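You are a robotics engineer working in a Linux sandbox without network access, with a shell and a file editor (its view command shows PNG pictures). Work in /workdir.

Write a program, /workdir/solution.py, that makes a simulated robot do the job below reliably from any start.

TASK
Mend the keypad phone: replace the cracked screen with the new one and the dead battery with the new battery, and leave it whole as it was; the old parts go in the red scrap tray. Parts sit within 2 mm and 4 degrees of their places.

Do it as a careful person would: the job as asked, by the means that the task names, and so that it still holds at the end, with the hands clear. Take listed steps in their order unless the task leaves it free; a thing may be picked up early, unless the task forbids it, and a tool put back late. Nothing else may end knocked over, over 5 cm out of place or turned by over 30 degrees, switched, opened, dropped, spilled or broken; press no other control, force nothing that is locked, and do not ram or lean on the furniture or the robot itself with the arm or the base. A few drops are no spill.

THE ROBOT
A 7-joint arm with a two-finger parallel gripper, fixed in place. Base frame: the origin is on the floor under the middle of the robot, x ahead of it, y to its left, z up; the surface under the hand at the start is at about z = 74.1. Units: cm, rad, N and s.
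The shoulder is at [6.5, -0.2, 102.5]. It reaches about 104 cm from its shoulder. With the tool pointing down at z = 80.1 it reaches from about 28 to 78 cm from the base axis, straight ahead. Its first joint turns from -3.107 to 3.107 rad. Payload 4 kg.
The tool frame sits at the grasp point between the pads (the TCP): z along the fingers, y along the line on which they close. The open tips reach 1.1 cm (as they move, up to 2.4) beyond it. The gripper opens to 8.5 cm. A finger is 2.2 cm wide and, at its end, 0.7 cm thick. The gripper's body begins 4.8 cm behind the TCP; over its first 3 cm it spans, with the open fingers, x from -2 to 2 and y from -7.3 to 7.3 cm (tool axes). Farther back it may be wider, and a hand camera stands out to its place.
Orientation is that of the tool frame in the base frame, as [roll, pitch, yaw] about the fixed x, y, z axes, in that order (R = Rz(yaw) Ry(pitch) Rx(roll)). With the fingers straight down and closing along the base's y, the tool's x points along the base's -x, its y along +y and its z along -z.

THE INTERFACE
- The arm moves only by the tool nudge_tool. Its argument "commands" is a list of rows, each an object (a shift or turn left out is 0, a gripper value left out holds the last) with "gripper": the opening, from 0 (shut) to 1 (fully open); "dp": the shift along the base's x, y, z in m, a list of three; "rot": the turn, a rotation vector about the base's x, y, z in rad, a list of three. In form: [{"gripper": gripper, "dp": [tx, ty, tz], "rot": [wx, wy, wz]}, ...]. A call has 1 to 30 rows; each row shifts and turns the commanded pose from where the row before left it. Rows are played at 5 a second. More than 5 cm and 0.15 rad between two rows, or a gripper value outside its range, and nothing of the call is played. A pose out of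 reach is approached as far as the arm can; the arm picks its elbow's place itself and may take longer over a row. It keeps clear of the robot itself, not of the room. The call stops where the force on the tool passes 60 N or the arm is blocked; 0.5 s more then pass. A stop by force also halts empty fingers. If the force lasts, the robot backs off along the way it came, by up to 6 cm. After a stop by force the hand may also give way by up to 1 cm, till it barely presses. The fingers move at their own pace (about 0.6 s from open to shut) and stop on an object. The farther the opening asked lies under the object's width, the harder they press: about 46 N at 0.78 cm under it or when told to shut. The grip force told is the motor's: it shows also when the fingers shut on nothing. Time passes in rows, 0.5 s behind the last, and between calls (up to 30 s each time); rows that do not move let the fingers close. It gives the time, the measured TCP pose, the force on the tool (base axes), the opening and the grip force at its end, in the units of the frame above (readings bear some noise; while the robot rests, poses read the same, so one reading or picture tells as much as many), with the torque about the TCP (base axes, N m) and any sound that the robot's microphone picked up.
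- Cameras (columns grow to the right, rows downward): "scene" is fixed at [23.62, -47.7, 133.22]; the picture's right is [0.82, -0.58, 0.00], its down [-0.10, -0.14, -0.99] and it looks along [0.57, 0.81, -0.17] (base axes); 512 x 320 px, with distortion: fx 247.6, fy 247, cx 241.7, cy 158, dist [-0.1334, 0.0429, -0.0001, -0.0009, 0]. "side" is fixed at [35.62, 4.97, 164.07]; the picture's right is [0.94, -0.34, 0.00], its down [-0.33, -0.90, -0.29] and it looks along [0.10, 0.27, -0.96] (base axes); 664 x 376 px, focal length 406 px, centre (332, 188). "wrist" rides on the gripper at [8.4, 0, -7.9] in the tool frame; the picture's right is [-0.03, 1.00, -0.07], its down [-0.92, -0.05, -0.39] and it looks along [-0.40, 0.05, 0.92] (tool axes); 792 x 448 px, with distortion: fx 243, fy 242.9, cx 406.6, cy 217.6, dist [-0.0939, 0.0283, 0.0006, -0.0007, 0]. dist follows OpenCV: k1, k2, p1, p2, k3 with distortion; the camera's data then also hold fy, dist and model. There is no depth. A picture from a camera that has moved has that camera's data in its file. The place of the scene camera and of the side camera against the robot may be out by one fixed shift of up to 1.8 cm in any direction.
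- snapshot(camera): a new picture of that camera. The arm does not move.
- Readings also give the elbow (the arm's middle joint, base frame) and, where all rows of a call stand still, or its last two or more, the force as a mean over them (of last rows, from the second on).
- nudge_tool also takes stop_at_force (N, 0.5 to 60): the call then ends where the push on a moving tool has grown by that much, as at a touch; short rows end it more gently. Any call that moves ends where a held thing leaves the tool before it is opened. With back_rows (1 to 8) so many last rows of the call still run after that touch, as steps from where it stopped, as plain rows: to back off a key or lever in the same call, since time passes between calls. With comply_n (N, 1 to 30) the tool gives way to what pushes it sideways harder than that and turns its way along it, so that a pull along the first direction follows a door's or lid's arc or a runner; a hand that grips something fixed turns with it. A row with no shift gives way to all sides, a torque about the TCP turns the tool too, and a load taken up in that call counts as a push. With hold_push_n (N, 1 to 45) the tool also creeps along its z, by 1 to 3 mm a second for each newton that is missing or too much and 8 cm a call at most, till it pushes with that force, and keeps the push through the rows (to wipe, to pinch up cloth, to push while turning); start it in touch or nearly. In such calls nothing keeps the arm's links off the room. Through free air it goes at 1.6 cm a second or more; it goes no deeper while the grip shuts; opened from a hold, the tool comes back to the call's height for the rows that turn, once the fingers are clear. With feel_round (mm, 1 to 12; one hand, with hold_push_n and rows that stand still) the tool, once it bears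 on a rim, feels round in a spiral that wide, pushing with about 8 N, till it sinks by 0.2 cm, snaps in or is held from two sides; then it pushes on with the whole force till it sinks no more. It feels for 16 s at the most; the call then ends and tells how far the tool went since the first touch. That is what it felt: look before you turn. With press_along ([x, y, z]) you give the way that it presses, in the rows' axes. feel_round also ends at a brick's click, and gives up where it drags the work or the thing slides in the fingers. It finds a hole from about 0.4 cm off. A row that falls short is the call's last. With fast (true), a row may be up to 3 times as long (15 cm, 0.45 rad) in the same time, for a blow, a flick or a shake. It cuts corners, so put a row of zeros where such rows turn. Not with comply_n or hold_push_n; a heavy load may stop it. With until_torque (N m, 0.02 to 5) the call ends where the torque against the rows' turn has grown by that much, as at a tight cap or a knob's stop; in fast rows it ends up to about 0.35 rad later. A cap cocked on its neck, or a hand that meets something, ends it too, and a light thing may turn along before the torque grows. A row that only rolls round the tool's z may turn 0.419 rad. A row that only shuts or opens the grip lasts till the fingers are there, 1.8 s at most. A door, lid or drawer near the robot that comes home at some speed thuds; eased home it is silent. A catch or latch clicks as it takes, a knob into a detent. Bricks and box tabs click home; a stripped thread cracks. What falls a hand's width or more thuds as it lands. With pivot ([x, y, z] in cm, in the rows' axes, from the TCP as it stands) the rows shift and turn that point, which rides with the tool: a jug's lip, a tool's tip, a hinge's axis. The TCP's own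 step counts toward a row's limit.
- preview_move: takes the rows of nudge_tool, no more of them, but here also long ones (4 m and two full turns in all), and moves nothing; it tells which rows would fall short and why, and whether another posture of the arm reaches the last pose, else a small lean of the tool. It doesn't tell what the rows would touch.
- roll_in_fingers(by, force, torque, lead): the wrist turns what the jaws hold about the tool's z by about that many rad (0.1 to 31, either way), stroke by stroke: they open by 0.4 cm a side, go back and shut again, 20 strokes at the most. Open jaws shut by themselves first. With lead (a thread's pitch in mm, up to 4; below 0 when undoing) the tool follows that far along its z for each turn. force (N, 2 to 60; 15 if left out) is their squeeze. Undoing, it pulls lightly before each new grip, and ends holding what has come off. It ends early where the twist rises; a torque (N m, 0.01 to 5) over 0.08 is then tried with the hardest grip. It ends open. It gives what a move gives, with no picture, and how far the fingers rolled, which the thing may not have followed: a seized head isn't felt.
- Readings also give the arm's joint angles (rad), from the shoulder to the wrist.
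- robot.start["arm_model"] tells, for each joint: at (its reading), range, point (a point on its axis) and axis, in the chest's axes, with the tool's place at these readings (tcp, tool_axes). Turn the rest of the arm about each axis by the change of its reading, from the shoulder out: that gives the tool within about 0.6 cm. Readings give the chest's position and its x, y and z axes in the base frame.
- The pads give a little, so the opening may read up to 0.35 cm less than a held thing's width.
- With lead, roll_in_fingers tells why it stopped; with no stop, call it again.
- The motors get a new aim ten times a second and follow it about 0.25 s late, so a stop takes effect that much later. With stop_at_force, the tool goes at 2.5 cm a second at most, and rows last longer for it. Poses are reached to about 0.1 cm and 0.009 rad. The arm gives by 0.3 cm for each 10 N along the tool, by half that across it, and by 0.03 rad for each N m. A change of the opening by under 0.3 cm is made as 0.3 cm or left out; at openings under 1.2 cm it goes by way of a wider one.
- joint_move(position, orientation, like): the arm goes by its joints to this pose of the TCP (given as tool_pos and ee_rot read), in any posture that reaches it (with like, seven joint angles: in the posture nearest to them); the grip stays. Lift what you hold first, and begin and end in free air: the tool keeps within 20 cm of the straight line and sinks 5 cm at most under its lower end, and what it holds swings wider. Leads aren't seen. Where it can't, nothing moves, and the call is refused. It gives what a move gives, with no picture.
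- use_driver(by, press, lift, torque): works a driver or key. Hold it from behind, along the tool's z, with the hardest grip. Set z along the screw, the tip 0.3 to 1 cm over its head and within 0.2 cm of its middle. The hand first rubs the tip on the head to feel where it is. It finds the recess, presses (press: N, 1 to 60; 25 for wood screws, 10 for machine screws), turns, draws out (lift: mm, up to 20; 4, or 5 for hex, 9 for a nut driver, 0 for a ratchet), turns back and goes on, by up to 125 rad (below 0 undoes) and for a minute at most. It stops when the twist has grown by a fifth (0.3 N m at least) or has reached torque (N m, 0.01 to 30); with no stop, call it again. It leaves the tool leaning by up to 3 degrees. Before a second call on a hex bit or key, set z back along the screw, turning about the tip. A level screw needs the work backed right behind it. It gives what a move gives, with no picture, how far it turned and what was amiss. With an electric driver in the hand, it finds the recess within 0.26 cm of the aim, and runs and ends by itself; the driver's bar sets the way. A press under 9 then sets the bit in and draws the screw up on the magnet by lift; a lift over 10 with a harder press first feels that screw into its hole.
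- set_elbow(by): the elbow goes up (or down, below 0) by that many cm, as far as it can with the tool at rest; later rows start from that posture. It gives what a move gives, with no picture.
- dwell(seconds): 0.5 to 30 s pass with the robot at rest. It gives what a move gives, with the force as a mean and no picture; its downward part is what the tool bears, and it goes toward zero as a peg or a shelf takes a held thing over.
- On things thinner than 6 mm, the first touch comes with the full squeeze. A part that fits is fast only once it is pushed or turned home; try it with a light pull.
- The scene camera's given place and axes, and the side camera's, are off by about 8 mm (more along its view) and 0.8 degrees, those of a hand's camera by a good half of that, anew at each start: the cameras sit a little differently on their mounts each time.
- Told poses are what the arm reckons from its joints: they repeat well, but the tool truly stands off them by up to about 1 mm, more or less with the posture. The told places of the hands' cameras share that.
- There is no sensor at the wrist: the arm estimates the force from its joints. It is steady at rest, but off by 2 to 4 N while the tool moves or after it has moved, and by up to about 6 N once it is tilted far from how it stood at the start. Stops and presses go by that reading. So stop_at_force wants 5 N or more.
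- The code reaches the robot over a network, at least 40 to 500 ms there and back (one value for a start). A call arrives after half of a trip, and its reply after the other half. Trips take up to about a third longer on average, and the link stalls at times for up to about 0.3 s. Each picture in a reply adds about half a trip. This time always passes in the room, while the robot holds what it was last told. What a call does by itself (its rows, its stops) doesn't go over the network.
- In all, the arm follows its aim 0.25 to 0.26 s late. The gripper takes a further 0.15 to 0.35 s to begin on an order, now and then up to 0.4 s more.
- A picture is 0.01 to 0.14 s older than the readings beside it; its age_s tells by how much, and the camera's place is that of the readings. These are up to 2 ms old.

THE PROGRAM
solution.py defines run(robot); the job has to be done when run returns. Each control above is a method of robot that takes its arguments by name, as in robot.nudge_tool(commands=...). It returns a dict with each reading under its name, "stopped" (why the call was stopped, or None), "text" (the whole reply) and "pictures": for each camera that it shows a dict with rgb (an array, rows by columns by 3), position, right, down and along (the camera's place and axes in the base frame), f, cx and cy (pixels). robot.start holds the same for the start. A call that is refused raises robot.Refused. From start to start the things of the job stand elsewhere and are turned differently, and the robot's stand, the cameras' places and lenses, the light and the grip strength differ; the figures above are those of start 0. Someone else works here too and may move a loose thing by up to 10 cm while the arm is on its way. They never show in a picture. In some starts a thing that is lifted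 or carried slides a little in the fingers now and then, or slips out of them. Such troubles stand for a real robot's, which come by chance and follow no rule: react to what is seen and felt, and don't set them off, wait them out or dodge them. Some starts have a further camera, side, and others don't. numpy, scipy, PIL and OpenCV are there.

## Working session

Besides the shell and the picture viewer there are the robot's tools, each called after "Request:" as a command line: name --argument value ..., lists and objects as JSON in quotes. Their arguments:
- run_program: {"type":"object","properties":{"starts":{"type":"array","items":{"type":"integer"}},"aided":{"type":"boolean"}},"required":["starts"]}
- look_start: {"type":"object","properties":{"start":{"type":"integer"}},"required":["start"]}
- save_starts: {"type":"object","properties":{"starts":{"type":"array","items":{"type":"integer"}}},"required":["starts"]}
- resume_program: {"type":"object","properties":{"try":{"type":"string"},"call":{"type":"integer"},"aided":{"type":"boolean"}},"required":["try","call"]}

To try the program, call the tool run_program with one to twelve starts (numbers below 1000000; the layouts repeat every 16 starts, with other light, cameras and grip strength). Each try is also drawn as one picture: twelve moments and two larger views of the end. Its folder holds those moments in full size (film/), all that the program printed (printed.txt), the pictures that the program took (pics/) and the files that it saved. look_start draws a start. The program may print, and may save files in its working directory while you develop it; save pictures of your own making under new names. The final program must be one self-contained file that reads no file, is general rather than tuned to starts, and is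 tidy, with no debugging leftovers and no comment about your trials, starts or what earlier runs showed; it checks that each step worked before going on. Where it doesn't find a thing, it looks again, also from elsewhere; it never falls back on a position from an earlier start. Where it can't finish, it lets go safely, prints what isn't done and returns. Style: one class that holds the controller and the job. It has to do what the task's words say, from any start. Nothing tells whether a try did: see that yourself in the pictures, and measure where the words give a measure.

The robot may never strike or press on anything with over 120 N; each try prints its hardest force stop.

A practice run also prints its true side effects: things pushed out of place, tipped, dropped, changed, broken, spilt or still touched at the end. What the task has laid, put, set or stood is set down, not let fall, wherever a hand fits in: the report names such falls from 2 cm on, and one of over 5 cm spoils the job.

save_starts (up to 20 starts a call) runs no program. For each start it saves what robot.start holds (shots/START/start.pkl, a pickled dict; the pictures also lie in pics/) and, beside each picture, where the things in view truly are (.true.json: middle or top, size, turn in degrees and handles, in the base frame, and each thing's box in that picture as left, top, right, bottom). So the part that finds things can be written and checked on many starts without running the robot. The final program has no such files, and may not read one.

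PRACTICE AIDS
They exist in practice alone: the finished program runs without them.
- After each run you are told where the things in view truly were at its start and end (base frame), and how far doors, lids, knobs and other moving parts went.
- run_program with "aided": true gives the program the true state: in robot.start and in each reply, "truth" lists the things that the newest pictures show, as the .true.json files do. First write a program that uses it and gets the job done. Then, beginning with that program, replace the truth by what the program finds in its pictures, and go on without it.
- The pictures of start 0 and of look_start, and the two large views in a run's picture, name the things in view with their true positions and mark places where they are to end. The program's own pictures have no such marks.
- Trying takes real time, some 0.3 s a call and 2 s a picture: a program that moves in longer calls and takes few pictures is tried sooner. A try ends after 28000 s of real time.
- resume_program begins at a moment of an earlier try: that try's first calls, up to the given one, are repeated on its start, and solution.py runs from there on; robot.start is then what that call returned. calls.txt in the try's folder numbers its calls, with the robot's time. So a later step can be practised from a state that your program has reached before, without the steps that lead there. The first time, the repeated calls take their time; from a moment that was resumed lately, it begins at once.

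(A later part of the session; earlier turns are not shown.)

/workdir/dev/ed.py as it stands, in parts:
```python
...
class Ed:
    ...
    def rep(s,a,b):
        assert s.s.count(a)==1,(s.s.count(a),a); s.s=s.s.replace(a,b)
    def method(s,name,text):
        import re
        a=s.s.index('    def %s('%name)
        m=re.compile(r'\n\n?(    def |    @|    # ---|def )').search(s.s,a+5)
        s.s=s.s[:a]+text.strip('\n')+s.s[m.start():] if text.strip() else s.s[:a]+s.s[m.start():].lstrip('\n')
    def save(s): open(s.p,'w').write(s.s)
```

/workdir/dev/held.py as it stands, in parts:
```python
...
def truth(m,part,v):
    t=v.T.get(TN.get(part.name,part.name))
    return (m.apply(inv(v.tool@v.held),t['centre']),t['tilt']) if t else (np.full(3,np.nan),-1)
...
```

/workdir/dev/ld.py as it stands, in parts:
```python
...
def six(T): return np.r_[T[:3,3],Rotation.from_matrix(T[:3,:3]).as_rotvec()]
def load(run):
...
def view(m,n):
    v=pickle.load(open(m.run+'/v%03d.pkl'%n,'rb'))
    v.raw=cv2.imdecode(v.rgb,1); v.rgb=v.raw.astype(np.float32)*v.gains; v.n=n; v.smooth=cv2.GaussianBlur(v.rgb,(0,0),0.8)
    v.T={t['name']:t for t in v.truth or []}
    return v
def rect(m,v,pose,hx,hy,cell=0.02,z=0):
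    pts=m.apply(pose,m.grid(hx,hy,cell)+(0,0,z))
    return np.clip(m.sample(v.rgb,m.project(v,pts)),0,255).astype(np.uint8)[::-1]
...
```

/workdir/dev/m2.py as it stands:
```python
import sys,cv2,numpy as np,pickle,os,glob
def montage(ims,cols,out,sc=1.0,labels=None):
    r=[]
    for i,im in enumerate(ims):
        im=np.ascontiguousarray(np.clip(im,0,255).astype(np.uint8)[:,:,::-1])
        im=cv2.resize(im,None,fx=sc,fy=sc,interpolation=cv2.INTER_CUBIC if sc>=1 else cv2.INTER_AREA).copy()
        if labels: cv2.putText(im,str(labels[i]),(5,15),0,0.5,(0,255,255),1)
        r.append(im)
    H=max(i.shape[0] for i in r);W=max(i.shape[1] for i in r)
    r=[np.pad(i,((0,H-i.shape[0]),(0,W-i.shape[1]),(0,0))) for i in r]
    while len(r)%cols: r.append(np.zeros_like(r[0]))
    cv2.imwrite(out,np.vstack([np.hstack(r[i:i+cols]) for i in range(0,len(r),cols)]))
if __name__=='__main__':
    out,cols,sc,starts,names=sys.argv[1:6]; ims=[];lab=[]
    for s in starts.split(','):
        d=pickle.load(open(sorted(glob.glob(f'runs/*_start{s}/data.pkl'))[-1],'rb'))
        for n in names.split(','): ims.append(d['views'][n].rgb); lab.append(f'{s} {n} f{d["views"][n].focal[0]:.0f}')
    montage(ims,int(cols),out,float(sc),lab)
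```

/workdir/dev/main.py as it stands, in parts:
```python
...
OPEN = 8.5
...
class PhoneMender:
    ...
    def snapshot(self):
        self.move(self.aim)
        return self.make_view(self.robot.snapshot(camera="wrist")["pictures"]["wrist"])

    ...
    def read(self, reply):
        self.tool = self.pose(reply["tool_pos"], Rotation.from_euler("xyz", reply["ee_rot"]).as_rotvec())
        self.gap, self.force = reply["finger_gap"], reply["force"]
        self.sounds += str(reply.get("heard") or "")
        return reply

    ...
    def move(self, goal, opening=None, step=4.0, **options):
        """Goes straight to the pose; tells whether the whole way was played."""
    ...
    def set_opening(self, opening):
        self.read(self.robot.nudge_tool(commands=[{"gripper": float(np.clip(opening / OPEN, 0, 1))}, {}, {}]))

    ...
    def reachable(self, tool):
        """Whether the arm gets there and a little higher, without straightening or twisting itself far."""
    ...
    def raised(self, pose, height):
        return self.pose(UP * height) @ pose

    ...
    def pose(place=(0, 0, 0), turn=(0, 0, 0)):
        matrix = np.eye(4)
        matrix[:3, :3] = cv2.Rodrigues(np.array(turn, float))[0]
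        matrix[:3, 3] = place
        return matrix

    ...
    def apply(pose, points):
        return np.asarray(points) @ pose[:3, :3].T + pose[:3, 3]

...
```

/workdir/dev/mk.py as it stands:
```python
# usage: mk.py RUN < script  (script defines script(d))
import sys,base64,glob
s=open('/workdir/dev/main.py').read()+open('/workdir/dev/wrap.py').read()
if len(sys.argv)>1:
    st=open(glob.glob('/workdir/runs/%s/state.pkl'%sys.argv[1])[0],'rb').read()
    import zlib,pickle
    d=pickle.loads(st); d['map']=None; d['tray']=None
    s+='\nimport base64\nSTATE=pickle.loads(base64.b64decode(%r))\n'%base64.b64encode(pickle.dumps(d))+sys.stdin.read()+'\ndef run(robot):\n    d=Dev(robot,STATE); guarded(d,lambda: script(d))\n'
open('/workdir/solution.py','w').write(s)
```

```bash
cd /workdir/runs; cut -c1-230 016_start54/log.txt; cat ../dev/sv.py ../dev/ld.py
```

```text
  29   44 touch_cover dz -0.071 [-1.9, 0.7, 4.1]
  30   45 calibrate True scale 0.988 [-0.06 -0.45 -0.09 -0.   -0.    0.  ] [47.79 43.09 78.23  0.    0.    0.74] f 252.9
  51   67 inspect cover True views [10, 11, 12] first 0.86 best 0.86 seat [ 0.004  0.006 -0.166  0.     0.     0.001] h 3.37 moved [ 0.    0.01 -0.17] true [-0.12 -0.01 -0.17] 0
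  51   67 grasp cover (0, 0, 0) cost 0.0 [-0.   -0.    2.27 -0.   -0.   -0.  ]
  64   80 pick cover True view 13 gap-w -0.02 ff 59.4 lag -0.01 [-1.1, 1.2, 2.3]
  64   80 carry cover to [ -4.   -12.    -3.42   0.     0.    -0.2 ]
  65   83 heard pop [-0.1, 1.7, 1.8]
  75   94 set_down cover [-0.01  0.01 -0.02  0.   -0.    0.01] [-0.3, 3.1, 4.6]
  89  106 inspect cover True views [14, 15, 16] first 0.81 best 0.81 out [ -3.998 -11.991  -3.536   0.      0.     -0.194] h 0.00 moved [0.01 0.   0.02] true [-0.03  0.01 -0.13] 0
  98  114 inspect cracked screen True views [17, 18, 19] first 0.97 best 0.97 seat [-0.029 -0.007  0.061  0.     0.     0.001] h 4.47 moved [-0.03 -0.01  0.06] true [-0.08 -0.04 -0.  ] 0
 113  128 grasp cracked screen (0, 0, 0) cost 0.0 [0.   0.   2.36 0.   0.   0.  ]
 122  139 pick cracked screen True view 25 gap-w -0.01 ff 59.9 lag -0.02 [-0.9, 2.3, 2.0]
 122  139 carry cracked screen to [-6.78 19.4  -3.02  0.    0.    0.4 ]
 132  151 set_down cracked screen [ 0.1  -0.07  0.12 -0.    0.   -0.01] [-0.5, 1.5, 8.1]
 146  163 inspect cracked screen True views [26, 27, 28] first 0.95 best 0.95 out [-9.065 19.335 -3.999  0.     0.     0.395] h 0.41 moved [-0.17  0.03 -0.11] true [-0.05 -0.06 -0.06] 0
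 158  173 inspect cover True views [30, 31, 32] first 0.81 best 0.81 out [ -3.992 -12.     -3.536   0.      0.     -0.194] h 0.00 moved [ 0.01 -0.01  0.  ] true [-0.02  0.01 -0.13] 0
 167  180 inspect board True views [33, 34, 35] first 0.82 best 0.82 seat [-0.007 -0.066 -0.023  0.     0.     0.004] h 4.22 moved [-0.01 -0.07 -0.02] true [-0.07 -0.07 -0.19] 0
 167  180 grasp board (0, 0, 0) cost 0.0 [ 2.17 -0.    1.48  0.   -0.   -0.  ]
 180  194 pick board True view 36 gap-w -0.04 ff 60.1 lag -0.03 [-0.1, 1.7, 2.2]
 180  194 carry board to [  1.58 -13.09  -1.71   0.     0.    -0.19]
 185  198 held board view 37 first 0.81 [-0.1  -0.01 -0.    0.   -0.01 -0.  ] best 0.81 [-0.1  -0.01 -0.    0.   -0.01 -0.  ]
 192  206 set_down board [ 0.02 -0.04 -0.01  0.    0.   -0.  ] [-1.2, 2.6, 2.4]
 206  218 inspect board True views [38, 39, 40] first 0.85 best 0.85 out [  1.558 -13.142  -2.539   0.      0.     -0.201] h 1.71 moved [-0.03 -0.01  0.01] true [-0.04 -0.01 -0.2 ] 0
 215  226 inspect dead battery True views [41, 42, 43] first 0.95 best 0.95 seat [-0.041 -0.005 -0.027  0.     0.    -0.   ] h 3.39 moved [-0.04 -0.01 -0.03] true [-0.11 -0.06 -0.1 ] 0
 218  229 grasp dead battery (0, 0, 0) cost 0.0 [ 0.   -0.    2.46  0.   -0.   -0.  ]
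 230  243 pick dead battery True view 45 gap-w -0.02 ff 59.2 lag 0.07 [-1.2, 1.0, 0.7]
 230  243 carry dead battery to [-4.48 14.   -3.02  0.    0.    0.39]
 240  255 set_down dead battery [ 0.01  0.02 -0.02 -0.   -0.    0.  ] [-0.4, 2.3, 2.8]
 254  267 inspect dead battery True views [46, 47, 48] first 0.93 best 0.93 out [-3.72  14.041 -3.04   0.     0.     0.396] h 0.38 moved [-0.    0.02 -0.  ] true [-0.06 -0.01 -0.12] 0
 278  306 inspect new battery True views [54, 55, 56] first 0.93 best 0.93 out [-12.007 -28.562  -3.417   0.      0.     -0.659] h 0.00 moved [-0.13 -0.11 -0.41] true [-0.12  0.03 -0.09] 0
 278  306 grasp new battery (0, 0, 0) cost 0.0 [ 0.    0.    2.46  0.   -0.    0.  ]
 291  320 pick new battery True view 57 gap-w -0.02 ff 59.6 lag 0.03 [-1.2, 1.6, 1.5]
 291  320 carry new battery to [-0.77  0.    0.    0.    0.   -0.  ]
 296  329 held new battery view 58 first 0.37 [-0.08  0.09 -0.   -0.   -0.03  0.  ] best 0.90 [-0.06 -0.01 -0.42  0.    0.01  0.  ]
 296  329 EVENT slid new battery [-0.06 -0.42  0.01]
 303  336   peck [-0.02 -0.01  0.1   0.    0.   -0.  ] [-2.8, -1.1, 5.1]
 303  336 insert new battery
 317  349 inspect new battery True views [59, 60, 61] first 0.94 best 0.94 seat [-0.011  0.017 -0.024  0.     0.    -0.003] h 3.39 moved [ 0.01  0.03 -0.13] true [-0.1  -0.03 -0.1 ] 0
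 326  356 inspect board True views [62, 63, 64] first 0.85 best 0.85 out [  1.563 -13.143  -2.528   0.      0.     -0.2  ] h 1.72 moved [0.01 0.   0.01] true [-0.04 -0.01 -0.19] 0
 326  356 grasp board (0, 0, 0) cost 0.0 [ 2.17 -0.    1.48  0.   -0.    0.  ]
 339  369 pick board True view 65 gap-w -0.04 ff 59.3 lag -0.01 [-0.7, 2.2, 2.6]
 339  369 carry board to [ 0.    0.    0.83  0.    0.   -0.  ]
 344  375 held board view 66 first 0.81 [-0.11  0.01  0.    0.    0.01 -0.  ] best 0.81 [-0.11  0.01  0.    0.    0.01 -0.  ]
 351  382   peck [ 0.05  0.04  0.06 -0.   -0.   -0.  ] [-1.4, 3.0, 4.1]
 351  382 insert board
 365  395 inspect board True views [67, 68, 69] first 0.83 best 0.83 seat [-0.019  0.058  0.004  0.     0.    -0.002] h 4.25 moved [-0.07  0.01 -0.05] true [-0.07  0.02 -0.16] 0
 365  395 inspect keypad True views [67, 68, 69] first 0.81 best 0.81 seat [-0.017  0.074  0.021  0.     0.     0.005] h 4.43 moved [-0.02  0.07  0.02] true [-0.05  0.04 -0.24] 0
 374  402 inspect microphone True views [70, 71, 72] first 0.93 best 0.93 seat [-0.017  0.017  0.009  0.     0.     0.024] h 4.41 moved [-0.02  0.02  0.01] true [-0.08  0.03 -0.04] 0
 383  409 inspect earpiece True views [73, 74, 75] first 0.87 best 0.87 seat [-0.017  0.056  0.015  0.     0.     0.004] h 4.42 moved [-0.02  0.06  0.01] true [-0.06 -0.05 -0.07] 0
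 404  444 inspect new screen False views [80, 81, 82] first 0.00 best 0.00
 413  456 inspect new screen True views [83, 84, 85] first 0.98 best 0.98 out [-10.1   -22.281  -3.432   0.      0.     -0.657] h 0.97 moved [0.04 0.15 0.57] true [ 0.   -0.01 -0.09] 0
 413  456 grasp new screen (0, 0, 0) cost 0.0 [-0.   -0.    2.36 -0.    0.    0.  ]
 426  470 pick new screen True view 86 gap-w -0.01 ff 59.8 lag 0.01 [-1.0, 0.8, 2.6]
 426  470 carry new screen to [ 2.21  0.05  0.99  0.    0.   -0.  ]
 431  477 held new screen view 87 first 0.77 [-0.05  0.    0.   -0.    0.01 -0.  ] best 0.77 [-0.05  0.    0.   -0.    0.01 -0.  ]
 438  484   peck [ 0.06 -0.   -0.01 -0.   -0.    0.  ] [-0.6, 2.1, 4.0]
 438  484 insert new screen
 452  496 inspect new screen True views [88, 89, 90] first 0.98 best 0.98 seat [0.015 0.071 0.019 0.    0.    0.003] h 4.42 moved [-0.03  0.02  0.03] true [-0.1   0.05 -0.04] 0
 461  503 inspect cover True views [91, 92, 93] first 0.81 best 0.81 out [ -4.012 -11.955  -3.536   0.      0.     -0.187] h 0.00 moved [-0.03  0.04  0.  ] true [-0.07  0.03 -0.13] 0
 461  503 grasp cover (0, 0, 0) cost 0.0 [ 0.   -0.    2.27 -0.   -0.   -0.  ]
 474  516 pick cover True view 94 gap-w -0.02 ff 59.5 lag -0.07 [-1.3, 2.2, 2.0]
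 474  516 carry cover to [ 0.    0.    0.12  0.    0.   -0.  ]
 479  523 held cover view 95 first 0.91 [-0.07 -0.01  0.   -0.    0.01  0.  ] best 0.91 [-0.07 -0.01  0.   -0.    0.01  0.  ]
 484  530   peck [ 0.01  0.   -0.02  0.   -0.   -0.  ] [-1.6, 1.2, 5.6]
 484  530 insert cover
 498  542 inspect cover True views [96, 97, 98] first 0.89 best 0.89 seat [ 0.001  0.012 -0.01   0.     0.     0.002] h 3.53 moved [-0.01  0.01  0.01] true [-0.02 -0.   -0.11] 0
 508  552 touch_cover dz 0.090 [-2.0, 1.5, 7.1]
 516  559 heard snap [-9.0, -5.4, 29.0]
 528  571 inspect cracked screen True views [99, 100, 101] first 0.96 best 0.96 out [-9.061 19.332 -3.953  0.     0.     0.395] h 0.45 moved [ 0.   -0.    0.05] true [-0.05 -0.06 -0.01] 0
 540  581 inspect dead battery True views [103, 104, 105] first 0.93 best 0.93 out [-3.72  14.043 -3.031  0.     0.     0.397] h 0.39 moved [0.   0.   0.01] true [-0.07 -0.01 -0.11] 0
from ld import *
ims=[];lab=[]
for a in sys.argv[3:]:
    run,ns=a.split(':'); r,s=run.split('_'); m=SimpleNamespace(run=glob.glob('/workdir/runs/%03d_start%s'%(int(r),s))[0])
    for n in ns.split(','): v=view(m,int(n)); ims.append(v.raw); lab.append(s+' '+n)
montage(ims,int(sys.argv[1]),'/workdir/tmp/a.png',float(sys.argv[2]),lab)
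import sys,pickle,glob,cv2,numpy as np,importlib
sys.path.insert(0,'/workdir/dev')
from types import SimpleNamespace
from numpy.linalg import inv,norm
from scipy.spatial.transform import Rotation
import main
from m2 import montage
np.set_printoptions(precision=3, suppress=True, linewidth=220)
def six(T): return np.r_[T[:3,3],Rotation.from_matrix(T[:3,:3]).as_rotvec()]
def load(run):
    run=glob.glob('/workdir/runs/'+run)[-1]
    st=pickle.load(open(run+'/state.pkl','rb'))
    m=main.PhoneMender.__new__(main.PhoneMender)
    for k,v in st.items(): setattr(m,k,v)
    m.parts={}
    if m.phone is not None: m.list_parts()
    m.run=run
    return m
def view(m,n):
    v=pickle.load(open(m.run+'/v%03d.pkl'%n,'rb'))
    v.raw=cv2.imdecode(v.rgb,1); v.rgb=v.raw.astype(np.float32)*v.gains; v.n=n; v.smooth=cv2.GaussianBlur(v.rgb,(0,0),0.8)
    v.T={t['name']:t for t in v.truth or []}
    return v
def rect(m,v,pose,hx,hy,cell=0.02,z=0):
    pts=m.apply(pose,m.grid(hx,hy,cell)+(0,0,z))
    return np.clip(m.sample(v.rgb,m.project(v,pts)),0,255).astype(np.uint8)[::-1]
def blank():
    m=main.PhoneMender.__new__(main.PhoneMender); m.camera_fix=np.eye(4); m.scale=1.0; m.shoulder=np.array([6,0,102.5]); m.mat_z=74.1; m.gains=np.ones(3,np.float32); return m
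def overviews():
    out=[]
    for r in sorted(glob.glob('/workdir/runs/*')):
        try:
            if glob.glob(r+'/data.pkl'):
                d=pickle.load(open(r+'/data.pkl','rb')); v=d['views']['o']; v.raw=v.rgb; v.rgb=v.rgb.astype(np.float32); v.smooth=cv2.GaussianBlur(v.rgb,(0,0),0.8); T=d['truth']
                T={t['name']:t for t in T} if isinstance(T,list) else T
            elif glob.glob(r+'/v000.pkl'):
                v=view(SimpleNamespace(run=r),0); T=v.T
            else: continue
            out.append((r.split('/')[-1],v,T['front cover']))
        except KeyError as e: pass
    return out
import re
def inspections(pat,names='.*'):
    for r in sorted(glob.glob('/workdir/runs/'+pat)):
        if not glob.glob(r+'/state.pkl'): continue
        m=load(r.split('/')[-1])
        for l in open(r+'/log.txt'):
            g=re.search(r'inspect (%s) True views \[(.*?)\].*?(seat|out) \[(.*?)\]'%names,l)
            if g and g[2]:
                part=m.parts[g[1]]; x=np.array(g[4].split(),float)
                yield r.split('/')[-1],m,part,[int(n) for n in g[2].split(',')],part.seat@m.pose(x[:3],x[3:]),g[3]
```

```bash
cd /workdir/dev; python sv.py 2 1.2 16_65:36,37,39,40,69,92
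```

```text
(no output)
```

View /workdir/tmp/a.png

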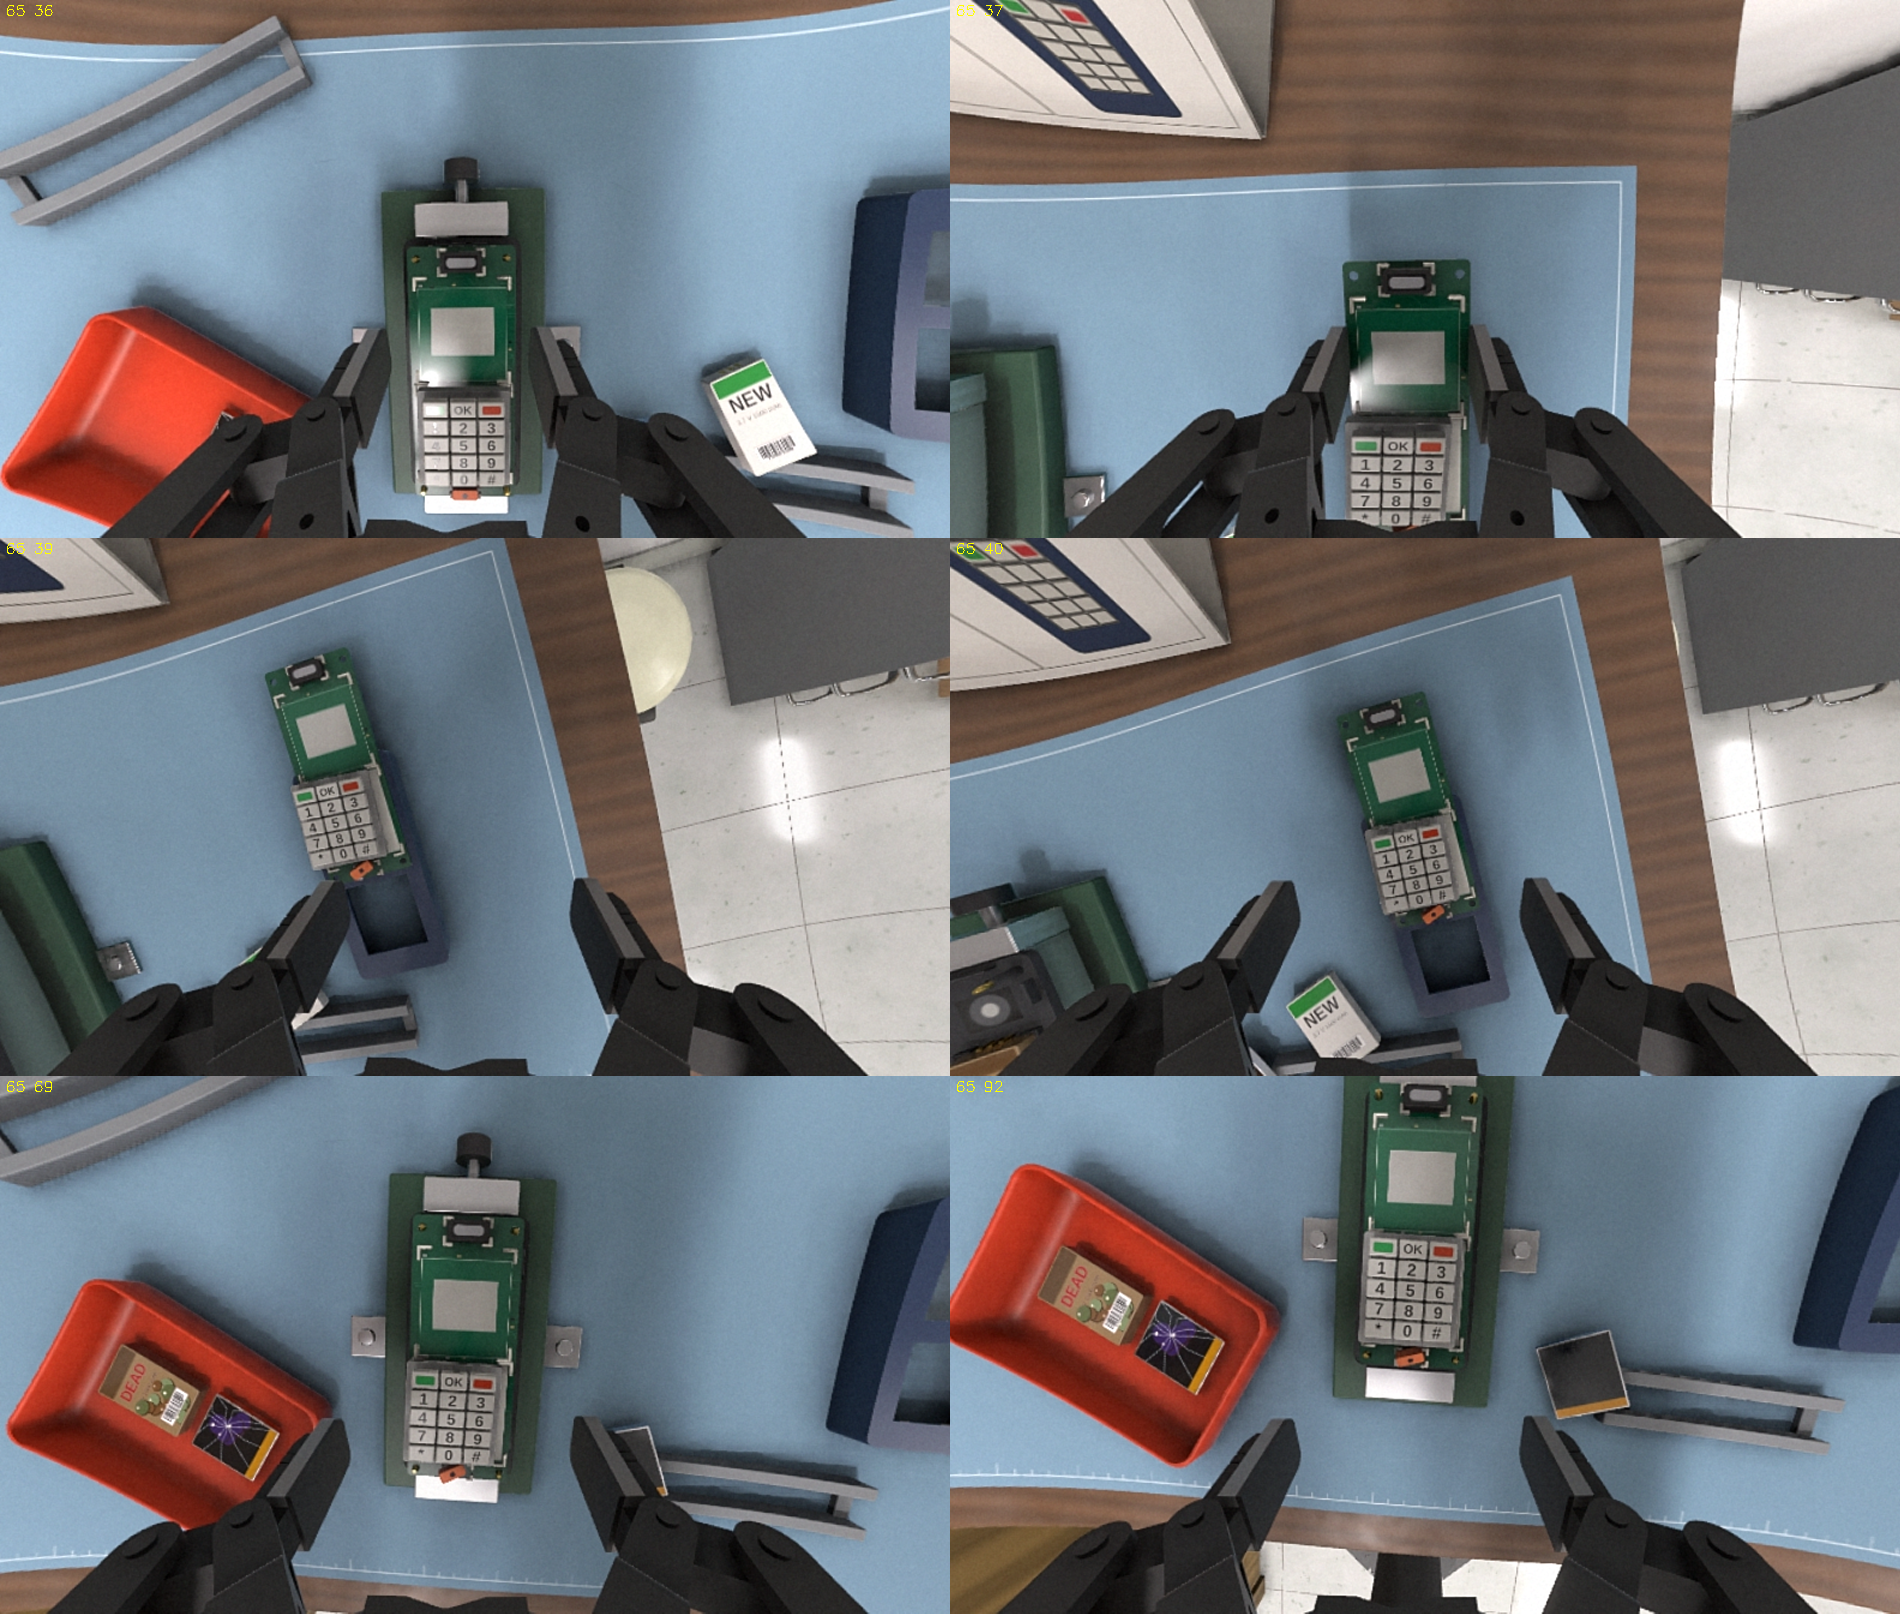

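```bash
cd /workdir/dev; sed -n 186,206p ../runs/016_start65/calls.txt | cut -c1-260; cat > t.py <<'E'
from ld import *
m=load('016_start65')
for n in (36,37,39,65):
    v=view(m,n); t=v.tool; w=t[:3,3]-main.HAND*t[:3,2]-m.shoulder; print(n,norm(w),norm(w+3*main.UP),six(inv(m.phone)@t),m.shoulder,m.reachable(t))
    for k in ('main board','keypad','microphone','earpiece'):
        if k in v.T: print('   ',k,v.T[k])
E
python t.py
```

```text
186 269.6 s nudge_tool
187 271.7 s nudge_tool
188 273.8 s nudge_tool
189 275.6 s nudge_tool
190 277.3 s nudge_tool
191 280.2 s nudge_tool
192 281.3 s nudge_tool
193 281.8 s snapshot
194 284.3 s nudge_tool
195 285.6 s nudge_tool
196 286.7 s nudge_tool
197 287.8 s nudge_tool
198 288.9 s nudge_tool
199 290.1 s nudge_tool
200 291.9 s nudge_tool
201 293.0 s nudge_tool
202 294.9 s nudge_tool
203 296.7 s nudge_tool
204 298.8 s nudge_tool
205 301.1 s nudge_tool
206 302.2 s nudge_tool
36 61.25393285939815 61.76466178315211 [ 1.398  0.12   4.448 -3.103 -0.011 -0.477] [  6.01   0.01 102.47] True
    main board {'name': 'main board', 'centre': [53.6, 49.2, 78.6], 'size': [4.8, 12.0, 0.4], 'yaw': -49.0, 'tilt': 0, 'foot_top_z': [78.4, 78.7]}
    keypad {'name': 'keypad', 'centre': [51.6, 47.4, 79.0], 'size': [4.2, 4.7, 0.9], 'yaw': -49.0, 'tilt': 0, 'foot_top_z': [78.5, 79.4]}
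    microphone {'name': 'microphone', 'centre': [49.5, 45.5, 78.8], 'size': [1.2, 0.6, 0.5], 'yaw': -49.0, 'tilt': 0, 'foot_top_z': [78.5, 79.0]}
    earpiece {'name': 'earpiece', 'centre': [57.6, 52.7, 78.8], 'size': [1.8, 0.9, 0.5], 'yaw': -49.0, 'tilt': 0, 'foot_top_z': [78.5, 79.0]}
37 71.71864850885247 72.08868530652438 [  9.602 -24.982   2.818   3.101  -0.002   0.472] [  6.01   0.01 102.47] True
    main board {'name': 'main board', 'centre': [76.0, 35.5, 78.7], 'size': [4.8, 12.0, 0.4], 'yaw': -49.0, 'tilt': 3, 'foot_top_z': [78.2, 79.3]}
    keypad {'name': 'keypad', 'centre': [73.7, 34.2, 79.1], 'size': [4.2, 4.7, 0.9], 'yaw': -52.0, 'tilt': 5, 'foot_top_z': [78.4, 79.8]}
    microphone {'name': 'microphone', 'centre': [71.7, 32.1, 78.7], 'size': [1.2, 0.6, 0.5], 'yaw': -29.0, 'tilt': 13, 'foot_top_z': [78.4, 79.1]}
    earpiece {'name': 'earpiece', 'centre': [79.9, 38.9, 79.3], 'size': [1.8, 0.9, 0.5], 'yaw': -49.0, 'tilt': 3, 'foot_top_z': [79.0, 79.5]}
39 66.90105294463652 67.40828871522857 [  1.353 -30.152   4.888   3.067  -0.382   0.391] [  6.01   0.01 102.47] True
    main board {'name': 'main board', 'centre': [76.1, 35.5, 76.0], 'size': [4.8, 12.0, 0.4], 'yaw': -49.0, 'tilt': 0, 'foot_top_z': [75.9, 76.2]}
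    keypad {'name': 'keypad', 'centre': [73.8, 34.3, 76.6], 'size': [4.2, 4.7, 0.9], 'yaw': -52.0, 'tilt': 3, 'foot_top_z': [76.0, 77.1]}
    microphone {'name': 'microphone', 'centre': [71.9, 32.2, 76.4], 'size': [1.2, 0.6, 0.5], 'yaw': -29.0, 'tilt': 12, 'foot_top_z': [76.0, 76.7]}
    earpiece {'name': 'earpiece', 'centre': [80.1, 39.0, 76.3], 'size': [1.8, 0.9, 0.5], 'yaw': -49.0, 'tilt': 0, 'foot_top_z': [76.0, 76.5]}
65 71.13349553490654 71.47258101707453 [  9.267 -24.728   2.008   3.093  -0.121   0.471] [  6.01   0.01 102.47] True
    main board {'name': 'main board', 'centre': [76.1, 35.5, 76.0], 'size': [4.8, 12.0, 0.4], 'yaw': -49.0, 'tilt': 0, 'foot_top_z': [75.9, 76.2]}
    keypad {'name': 'keypad', 'centre': [73.8, 34.3, 76.6], 'size': [4.2, 4.7, 0.9], 'yaw': -52.0, 'tilt': 3, 'foot_top_z': [76.0, 77.1]}
    microphone {'name': 'microphone', 'centre': [71.9, 32.2, 76.4], 'size': [1.2, 0.6, 0.5], 'yaw': -29.0, 'tilt': 12, 'foot_top_z': [76.0, 76.7]}
    earpiece {'name': 'earpiece', 'centre': [80.1, 39.0, 76.3], 'size': [1.8, 0.9, 0.5], 'yaw': -49.0, 'tilt': 0, 'foot_top_z': [76.0, 76.5]}
```

```bash
cd /workdir/dev; cat > t.py <<'E'
from ld import *
for s in (0,1,17,5):
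    st=pickle.load(open('/workdir/shots/%d/start.pkl'%s,'rb')); a=st['arm_model']
    print(s,st['chest position'],list(a.keys()) if isinstance(a,dict) else type(a))
    J=a['joints'] if 'joints' in a else a
    print([j['point'] for j in J],a['tcp'])
def fk(a,q):
    T=np.eye(4); pts=[]
    for j,x in zip(a['joints'],q):
        p=np.array(j['point']); pts.append(T[:3,:3]@p+T[:3,3]); R=Rotation.from_rotvec(np.array(j['axis'])*(x-j['at'])).as_matrix(); M=np.eye(4); M[:3,:3]=R; M[:3,3]=p-R@p; T=T@M
    return np.array(pts)+st['chest position'],T[:3,:3]@a['tcp']+T[:3,3]+st['chest position']
m=load('016_start65')
p,t=fk(a,[0.461, 1.421, 0.49, 0.035, -0.55, 1.45, 0.276]); print(p,t,m.apply(m.phone,[9.59,-24.93,4.41]),norm(p[5]-p[1]),norm(p[5]-m.shoulder),norm(t-p[5]))
E
python t.py; grep -h "reach" ../runs/01[3-6]*/log.txt -A1 | cut -c1-200 | head -20
```

```text
0 [-0.0, -0.02, 102.47] ['at', 'range', 'point', 'axis', 'slides', 'tcp', 'tool_axes']
   6    17 EVENT stop@6 reach
   6    17 [1.0, 1.2, -1.1] [52.65, 48.44, 91.83] [0.609, 1.337, -0.487, 0.026, 0.024, 1.937, 1.763] 8.53
  15    29 EVENT stop@15 reach
  15    29 [1.1, 1.3, 0.3] [59.87, 48.59, 84.28] [0.672, 1.384, -0.23, 0.051, 0.096, 1.707, 1.567] 8.53
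--
 204  299 EVENT stop@204 reach
 204  299 None [-0.2, -0.5, 0.2] [  9.59 -24.93   4.41] [0.461, 1.421, 0.49, 0.035, -0.55, 1.45, 0.276] 5.6Traceback (most recent call last):
  File "/workdir/dev/t.py", line 6, in <module>
    print([j['point'] for j in J],a['tcp'])
           ~^^^^^^^^^
TypeError: string indices must be integers, not 'str'
```

```bash
cd /workdir/dev; cat > t.py <<'E'
from ld import *
for s in (0,1,17,5):
    st=pickle.load(open('/workdir/shots/%d/start.pkl'%s,'rb')); a=st['arm_model']
    print(s,st['chest position'],np.array(a['point'])[:2].ravel(),a['at'][0])
def fk(a,q):
    T=np.eye(4); pts=[]
    for p,ax,at,x in zip(a['point'],a['axis'],a['at'],q):
        p=np.array(p); pts.append(T[:3,:3]@p+T[:3,3]); R=Rotation.from_rotvec(np.array(ax)*(x-at)).as_matrix(); M=np.eye(4); M[:3,:3]=R; M[:3,3]=p-R@p; T=T@M
    return np.array(pts)+st['chest position'],T[:3,:3]@a['tcp']+T[:3,3]+st['chest position']
m=load('016_start65')
p,t=fk(a,[0.461, 1.421, 0.49, 0.035, -0.55, 1.45, 0.276]); print(p,t,m.apply(m.phone,[9.59,-24.93,4.41]),norm(p[5]-p[1]),norm(p[5]-m.shoulder),norm(t-p[5]))
v=view(m,37); T=v.tool.copy(); T[:3,3]=m.apply(m.phone,[9.59,-24.93,4.41]); print(T[:3,3]-main.HAND*T[:3,2])
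E
python t.py
```

```text
0 [-0.0, -0.02, 102.47] [  6.     0.   -12.84   6.48  -0.24   0.  ] 1.11806
1 [-0.0, 0.01, 102.49] [  6.     0.   -12.84   6.26  -0.47   0.  ] 0.50457
17 [0.01, 0.01, 102.47] [  6.     0.   -12.84   6.45  -0.3    0.  ] 0.98978
5 [0.0, 0.0, 102.5] [  6.     0.   -12.84   5.61  -0.37   0.  ] -0.80669
[[  6.      0.     89.66 ]
 [  6.237  -0.483 102.5  ]
 [ 25.153   8.204 105.637]
 [ 43.57   17.98  108.483]
 [ 62.04   27.409 110.661]
 [ 71.533  31.949 111.92 ]
 [ 74.67   34.601  95.681]] [77.333 36.84  81.914] [77.346 36.761 81.882] 73.51300205448587 73.50288777990227 30.950017373252518
[ 70.338  30.791 111.431]
```

```bash
cd /workdir/dev; cat > s1.py <<'E'
def rel(d):
    d.snapshot(); b=d.truth['main board']; print('board',b['centre'],b['tilt'],b['foot_top_z'],'toolz %.2f'%d.tool[2,3],end=' ')
    for k in ('keypad','microphone','earpiece'):
        t=d.truth[k]; print(k[:3],d.phone[:3,:3].T@(np.subtract(t['centre'],b['centre'])),t['yaw']-b['yaw'],t['tilt'],end=' ')
    print()
def script(d):
    rel(d)
    d.move(d.raised(d.aim,1.3),step=0.4); rel(d)
    d.move(d.pose(d.phone[:3,:3]@(0,-7,0))@d.aim,step=STEP); rel(d)
    d.move(d.pose(d.phone[:3,:3]@(7.7,-18,-1))@d.aim,step=STEP); rel(d)
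E
(echo STEP=0.5; cat s1.py) | python mk.py 016_start65
```

```text
(no output)
```

Request:
resume_program --try "016_start65" --call 188 --aided true

```text
start 65: the program ran to its end; ended at 277 s after 3 calls; force stops 0; side effects: mend board is still touched; picture: runs/017_start65/film.png
truly, at the start (base frame, cm): new battery middle [61.7, 34.1, 75.1], turned -27.0 degrees; new screen middle [55.0, 37.4, 75.0], turned -25.0 degrees; keypad middle [51.6, 47.4, 79.0], turned -49.0 degrees; front cover middle [53.6, 49.2, 78.4], turned -49.0 degrees; cracked screen middle [55.3, 50.6, 78.8], turned -49.0 degrees; scrap tray top [38.7, 58.0, 74.5], turned -78.0 degrees; spares rest middle [59.1, 30.5, 74.7], turned -52.0 degrees
truly, at the end (base frame, cm): new battery middle [61.7, 34.1, 75.1], turned -27.0 degrees; new screen middle [55.0, 37.4, 75.0], turned -25.0 degrees; main board middle [53.6, 49.2, 78.6], turned -49.0 degrees; keypad middle [51.4, 48.0, 79.1], turned -52.0 degrees; earpiece middle [57.6, 52.7, 78.8], turned -49.0 degrees; front cover middle [71.7, 31.7, 75.0], turned -49.0 degrees; cracked screen middle [39.3, 55.2, 74.8], turned 12.0 degrees; scrap tray top [38.7, 58.0, 74.5], turned -79.0 degrees; red scrap tray middle [38.7, 58.0, 75.4], turned -79.0 degrees; spares rest middle [59.1, 30.5, 74.7], turned -52.0 degrees; parts rest middle [51.7, 71.3, 74.6], turned -24.0 degrees; leaflet middle [76.1, 70.5, 86.7], turned -55.0 degrees
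board [53.6, 49.2, 78.6] 0 [78.4, 78.8] toolz 79.91 key [-2.44  0.55  0.5 ] -3.0 4 call last):
  File "solution.py", line 1047, in guarded
    try: f()
         ~^^
  File "solution.py", line 1069, in <lambda>
    d=Dev(robot,STATE); guarded(d,lambda: script(d))
                                          ~~~~~~^^^
  File "solution.py", line 1063, in script
    rel(d)
    ~~~^^^
  File "solution.py", line 1060, in rel
    t=d.truth[k]; print(k[:3],d.phone[:3,:3].T@(np.subtract(t['centre'],b['centre'])),t['yaw']-b['yaw'],t['tilt'],end=' ')
      ~~~~~~~^^^
KeyError: 'microphone'

cpu 0 picks 0
```

```bash
cd /workdir/dev; cat > s0.py <<'E'
def rel(d,tag=''):
    d.truth={}; d.snapshot(); b=d.truth['main board']; print(tag,'board',b['centre'],b['tilt'],b['foot_top_z'],'toolz %.2f'%d.tool[2,3],d.gap,d.o['finger_force'],d.force,end=' ')
    for k in ('keypad','microphone','earpiece'):
        t=d.truth.get(k)
        if t: print(k[:3],d.phone[:3,:3].T@(np.subtract(t['centre'],b['centre'])),t['yaw']-b['yaw'],t['tilt'],end=' ')
    print()
E
cat > s1.py <<'E'
def script(d):
    rel(d)
    d.set_opening(5.2); rel(d)
    d.set_opening(4.85); rel(d)
    d.set_opening(4.5); rel(d)
    d.set_opening(3.96); rel(d)
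E
cat s0.py s1.py | python mk.py 016_start65
```

```text
(no output)
```

Request:
resume_program --try "016_start65" --call 187 --aided true

```text
start 65: the program ran to its end; ended at 289 s after 15 calls; force stops 0; side effects: mend board is still touched; picture: runs/018_start65/film.png
truly, at the start (base frame, cm): new battery middle [61.7, 34.1, 75.1], turned -27.0 degrees; new screen middle [55.0, 37.4, 75.0], turned -25.0 degrees; keypad middle [51.6, 47.4, 79.0], turned -49.0 degrees; front cover middle [53.6, 49.2, 78.4], turned -49.0 degrees; cracked screen middle [55.3, 50.6, 78.8], turned -49.0 degrees; scrap tray top [38.7, 58.0, 74.5], turned -78.0 degrees; spares rest middle [59.1, 30.5, 74.7], turned -52.0 degrees
truly, at the end (base frame, cm): new battery middle [61.7, 34.1, 75.1], turned -27.0 degrees; new screen middle [55.0, 37.4, 75.0], turned -25.0 degrees; main board middle [53.6, 49.2, 78.6], turned -49.0 degrees; keypad middle [51.6, 47.4, 79.0], turned -49.0 degrees; earpiece middle [57.6, 52.7, 78.8], turned -49.0 degrees; front cover middle [71.7, 31.7, 75.0], turned -49.0 degrees; cracked screen middle [39.3, 55.2, 74.8], turned 12.0 degrees; scrap tray top [38.7, 58.0, 74.5], turned -79.0 degrees; red scrap tray middle [38.7, 58.0, 75.4], turned -79.0 degrees; spares rest middle [59.1, 30.5, 74.7], turned -52.0 degrees; parts rest middle [51.7, 71.3, 74.6], turned -24.0 degrees; leaflet middle [76.1, 70.5, 86.7], turned -55.0 degrees
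 board [53.6, 49.2, 78.6] 0 [78.4, 78.7] toolz 79.96 5.64 0.0 [0.5, -1.3, 1.9] key [-2.69 -0.03  0.4 ] 0.0 0 ear [ 5.32 -0.01  0.2 ] 0.0 0 
 board [53.6, 49.2, 78.6] 0 [78.4, 78.7] toolz 79.95 5.24 0.0 [1.4, -0.8, 1.1] key [-2.69 -0.03  0.4 ] 0.0 0 ear [ 5.32 -0.01  0.2 ] 0.0 0 
 board [53.6, 49.2, 78.6] 0 [78.4, 78.7] toolz 79.95 4.8 0.1 [1.5, -0.8, 1.1] key [-2.69 -0.03  0.4 ] 0.0 0 ear [ 5.32 -0.01  0.2 ] 0.0 0 
 board [53.6, 49.2, 78.6] 0 [78.4, 78.7] toolz 79.96 4.76 14.4 [1.5, -0.8, 1.1] key [-2.69 -0.03  0.4 ] 0.0 0 ear [ 5.32 -0.01  0.2 ] 0.0 0 
 board [53.6, 49.2, 78.6] 0 [78.4, 78.7] toolz 79.97 4.76 72.0 [1.5, 0.1, 2.0] key [-2.69 -0.03  0.4 ] 0.0 0 ear [ 5.32 -0.01  0.2 ] 0.0 0 
cpu 0 picks 0
```

```bash
cd /workdir/dev; cat ed.py; python - <<'E'
from ed import Ed
e=Ed()
e.method('set_opening','''    def set_opening(self, *openings):
        rows = [{"gripper": float(np.clip(opening / OPEN, 0, 1))} for opening in openings]
        self.read(self.robot.nudge_tool(commands=rows + [{}, {}]))
''')
e.rep('''            self.set_opening(grasp.width - 0.8)
''','''            # Closing in steps spares the part a jolt.
            self.set_opening(*grasp.width + np.array((0.4, 0.05, -0.3, -0.8)))
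''')
e.save()
E
cat > s1.py <<'E'
def script(d):
    d.set_opening(*4.78*d.scale+np.array((0.4, 0.05, -0.3, -0.8))); rel(d,d.t)
    d.move(d.raised(d.aim,1.3),step=0.4); rel(d)
    d.move(d.pose(d.phone[:3,:3]@(0,-7,0))@d.aim,step=2); rel(d)
    d.move(d.pose(d.phone[:3,:3]@(7.7,-18,-1))@d.aim,step=2); rel(d)
E
cat s0.py s1.py | python mk.py 016_start65
```

```text
P='/workdir/dev/main.py'
class Ed:
    def __init__(s,p=P): s.p=p; s.s=open(p).read()
    def rep(s,a,b):
        assert s.s.count(a)==1,(s.s.count(a),a); s.s=s.s.replace(a,b)
    def method(s,name,text):
        import re
        a=s.s.index('    def %s('%name)
        m=re.compile(r'\n\n?(    def |    @|    # ---|def )').search(s.s,a+5)
        s.s=s.s[:a]+text.strip('\n')+s.s[m.start():] if text.strip() else s.s[:a]+s.s[m.start():].lstrip('\n')
    def save(s): open(s.p,'w').write(s.s)
```

Request:
resume_program --try "016_start65" --call 187 --aided true

```text
start 65: the program ran to its end; ended at 289 s after 13 calls; force stops 0; side effects: mend board is still touched; picture: runs/019_start65/film.png
truly, at the start (base frame, cm): new battery middle [61.7, 34.1, 75.1], turned -27.0 degrees; new screen middle [55.0, 37.4, 75.0], turned -25.0 degrees; keypad middle [51.6, 47.4, 79.0], turned -49.0 degrees; front cover middle [53.6, 49.2, 78.4], turned -49.0 degrees; cracked screen middle [55.3, 50.6, 78.8], turned -49.0 degrees; scrap tray top [38.7, 58.0, 74.5], turned -78.0 degrees; spares rest middle [59.1, 30.5, 74.7], turned -52.0 degrees
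truly, at the end (base frame, cm): new battery middle [61.7, 34.1, 75.1], turned -27.0 degrees; new screen middle [55.0, 37.4, 75.0], turned -25.0 degrees; main board middle [76.0, 35.5, 78.8], turned -49.0 degrees; keypad middle [74.0, 33.7, 79.2], turned -49.0 degrees; earpiece middle [80.0, 39.0, 79.1], turned -49.0 degrees; front cover middle [71.7, 31.7, 75.0], turned -49.0 degrees; cracked screen middle [39.3, 55.2, 74.8], turned 12.0 degrees; dead battery middle [53.1, 48.6, 77.9], turned -49.0 degrees; scrap tray top [38.7, 58.0, 74.5], turned -79.0 degrees; spares rest middle [59.1, 30.5, 74.7], turned -52.0 degrees; leaflet middle [76.1, 70.5, 86.7], turned -55.0 degrees; parts rest middle [51.7, 71.3, 74.6], turned -24.0 degrees; red scrap tray middle [38.7, 58.0, 75.4], turned -79.0 degrees
275.2 board [53.6, 49.2, 78.6] 0 [78.4, 78.7] toolz 79.98 4.76 78.3 [1.6, -0.5, 1.0] key [-2.69 -0.03  0.4 ] 0.0 0 ear [ 5.32 -0.01  0.2 ] 0.0 0 
 board [53.6, 49.2, 79.8] 0 [79.6, 80.0] toolz 81.23 4.76 77.8 [0.5, -0.4, 1.0] key [-2.69 -0.03  0.4 ] 0.0 0 ear [ 5.32 -0.01  0.2 ] 0.0 0 
 board [58.3, 43.9, 79.8] 0 [79.6, 80.0] toolz 81.22 4.76 78.1 [1.3, -1.0, 0.7] key [-2.77  0.04  0.4 ] 0.0 0 ear [5.24 0.05 0.2 ] 0.0 0 
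 board [76.0, 35.5, 78.8] 0 [78.6, 79.0] toolz 80.24 4.76 77.2 [0.9, -0.6, 1.0] key [-2.69 -0.03  0.4 ] 0.0 0 ear [ 5.32 -0.01  0.3 ] 0.0 0 
cpu 0 picks 0
```

```bash
cd /workdir/dev; tail -12 ../runs/015_start54/log.txt | cut -c1-200; cat > t.py <<'E'
from ld import *
m=load('016_start54'); b=m.parts['board']; ims=[]
for n in (33,35):
    ims.append(rect(m,view(m,n),b.seat@m.pose((-0.007,-0.066,0),(0,0,0.004)),6.6,2.8,0.007,0.25))
cv2.imwrite('/workdir/tmp/a.png',np.vstack(ims)[...,::-1])
E
python t.py
```

```text
 172   190 inspect board True views [35, 36, 37] first 0.83 best 0.83 seat [-0.011 -0.03  -0.056  0.     0.     0.002] h 4.19 moved [-0.011 -0.03  -0.056] true [-0.1   -0.031 -0.247]
 172   190 grasp board [ 2.069  0.     1.827  0.    -0.     0.   ] goal [  1.573 -13.174  -1.723   0.      0.     -0.197]
 185   203 pick board True view 38 gap-w -0.03 ff 60.0 lag -0.01 [-1.5, -0.3, 2.8] [0.853, 0.956, 0.124, 1.114, -0.117, 1.077, 0.016]
 187   206 EVENT stop@187 in row 4: the held thing left the 
 187   206 [-1.1, 3.0, -0.3] [54.63, 38.56, 81.76] [0.717, 0.944, 0.113, 1.107, -0.108, 1.096, 0.14] 3.72
 187   206 EVENT carry failed board
 201   220 inspect board False views [39, 40, 41] first 0.11 best 0.52
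 201   220 EVENT miss board
 213   238 inspect board False views [39, 40, 41] first 0.43 best 0.52
 213   238 EVENT miss board
 225   270 inspect board False views [39, 40, 41] first 0.43 best 0.52
 225   270 EVENT miss board
```

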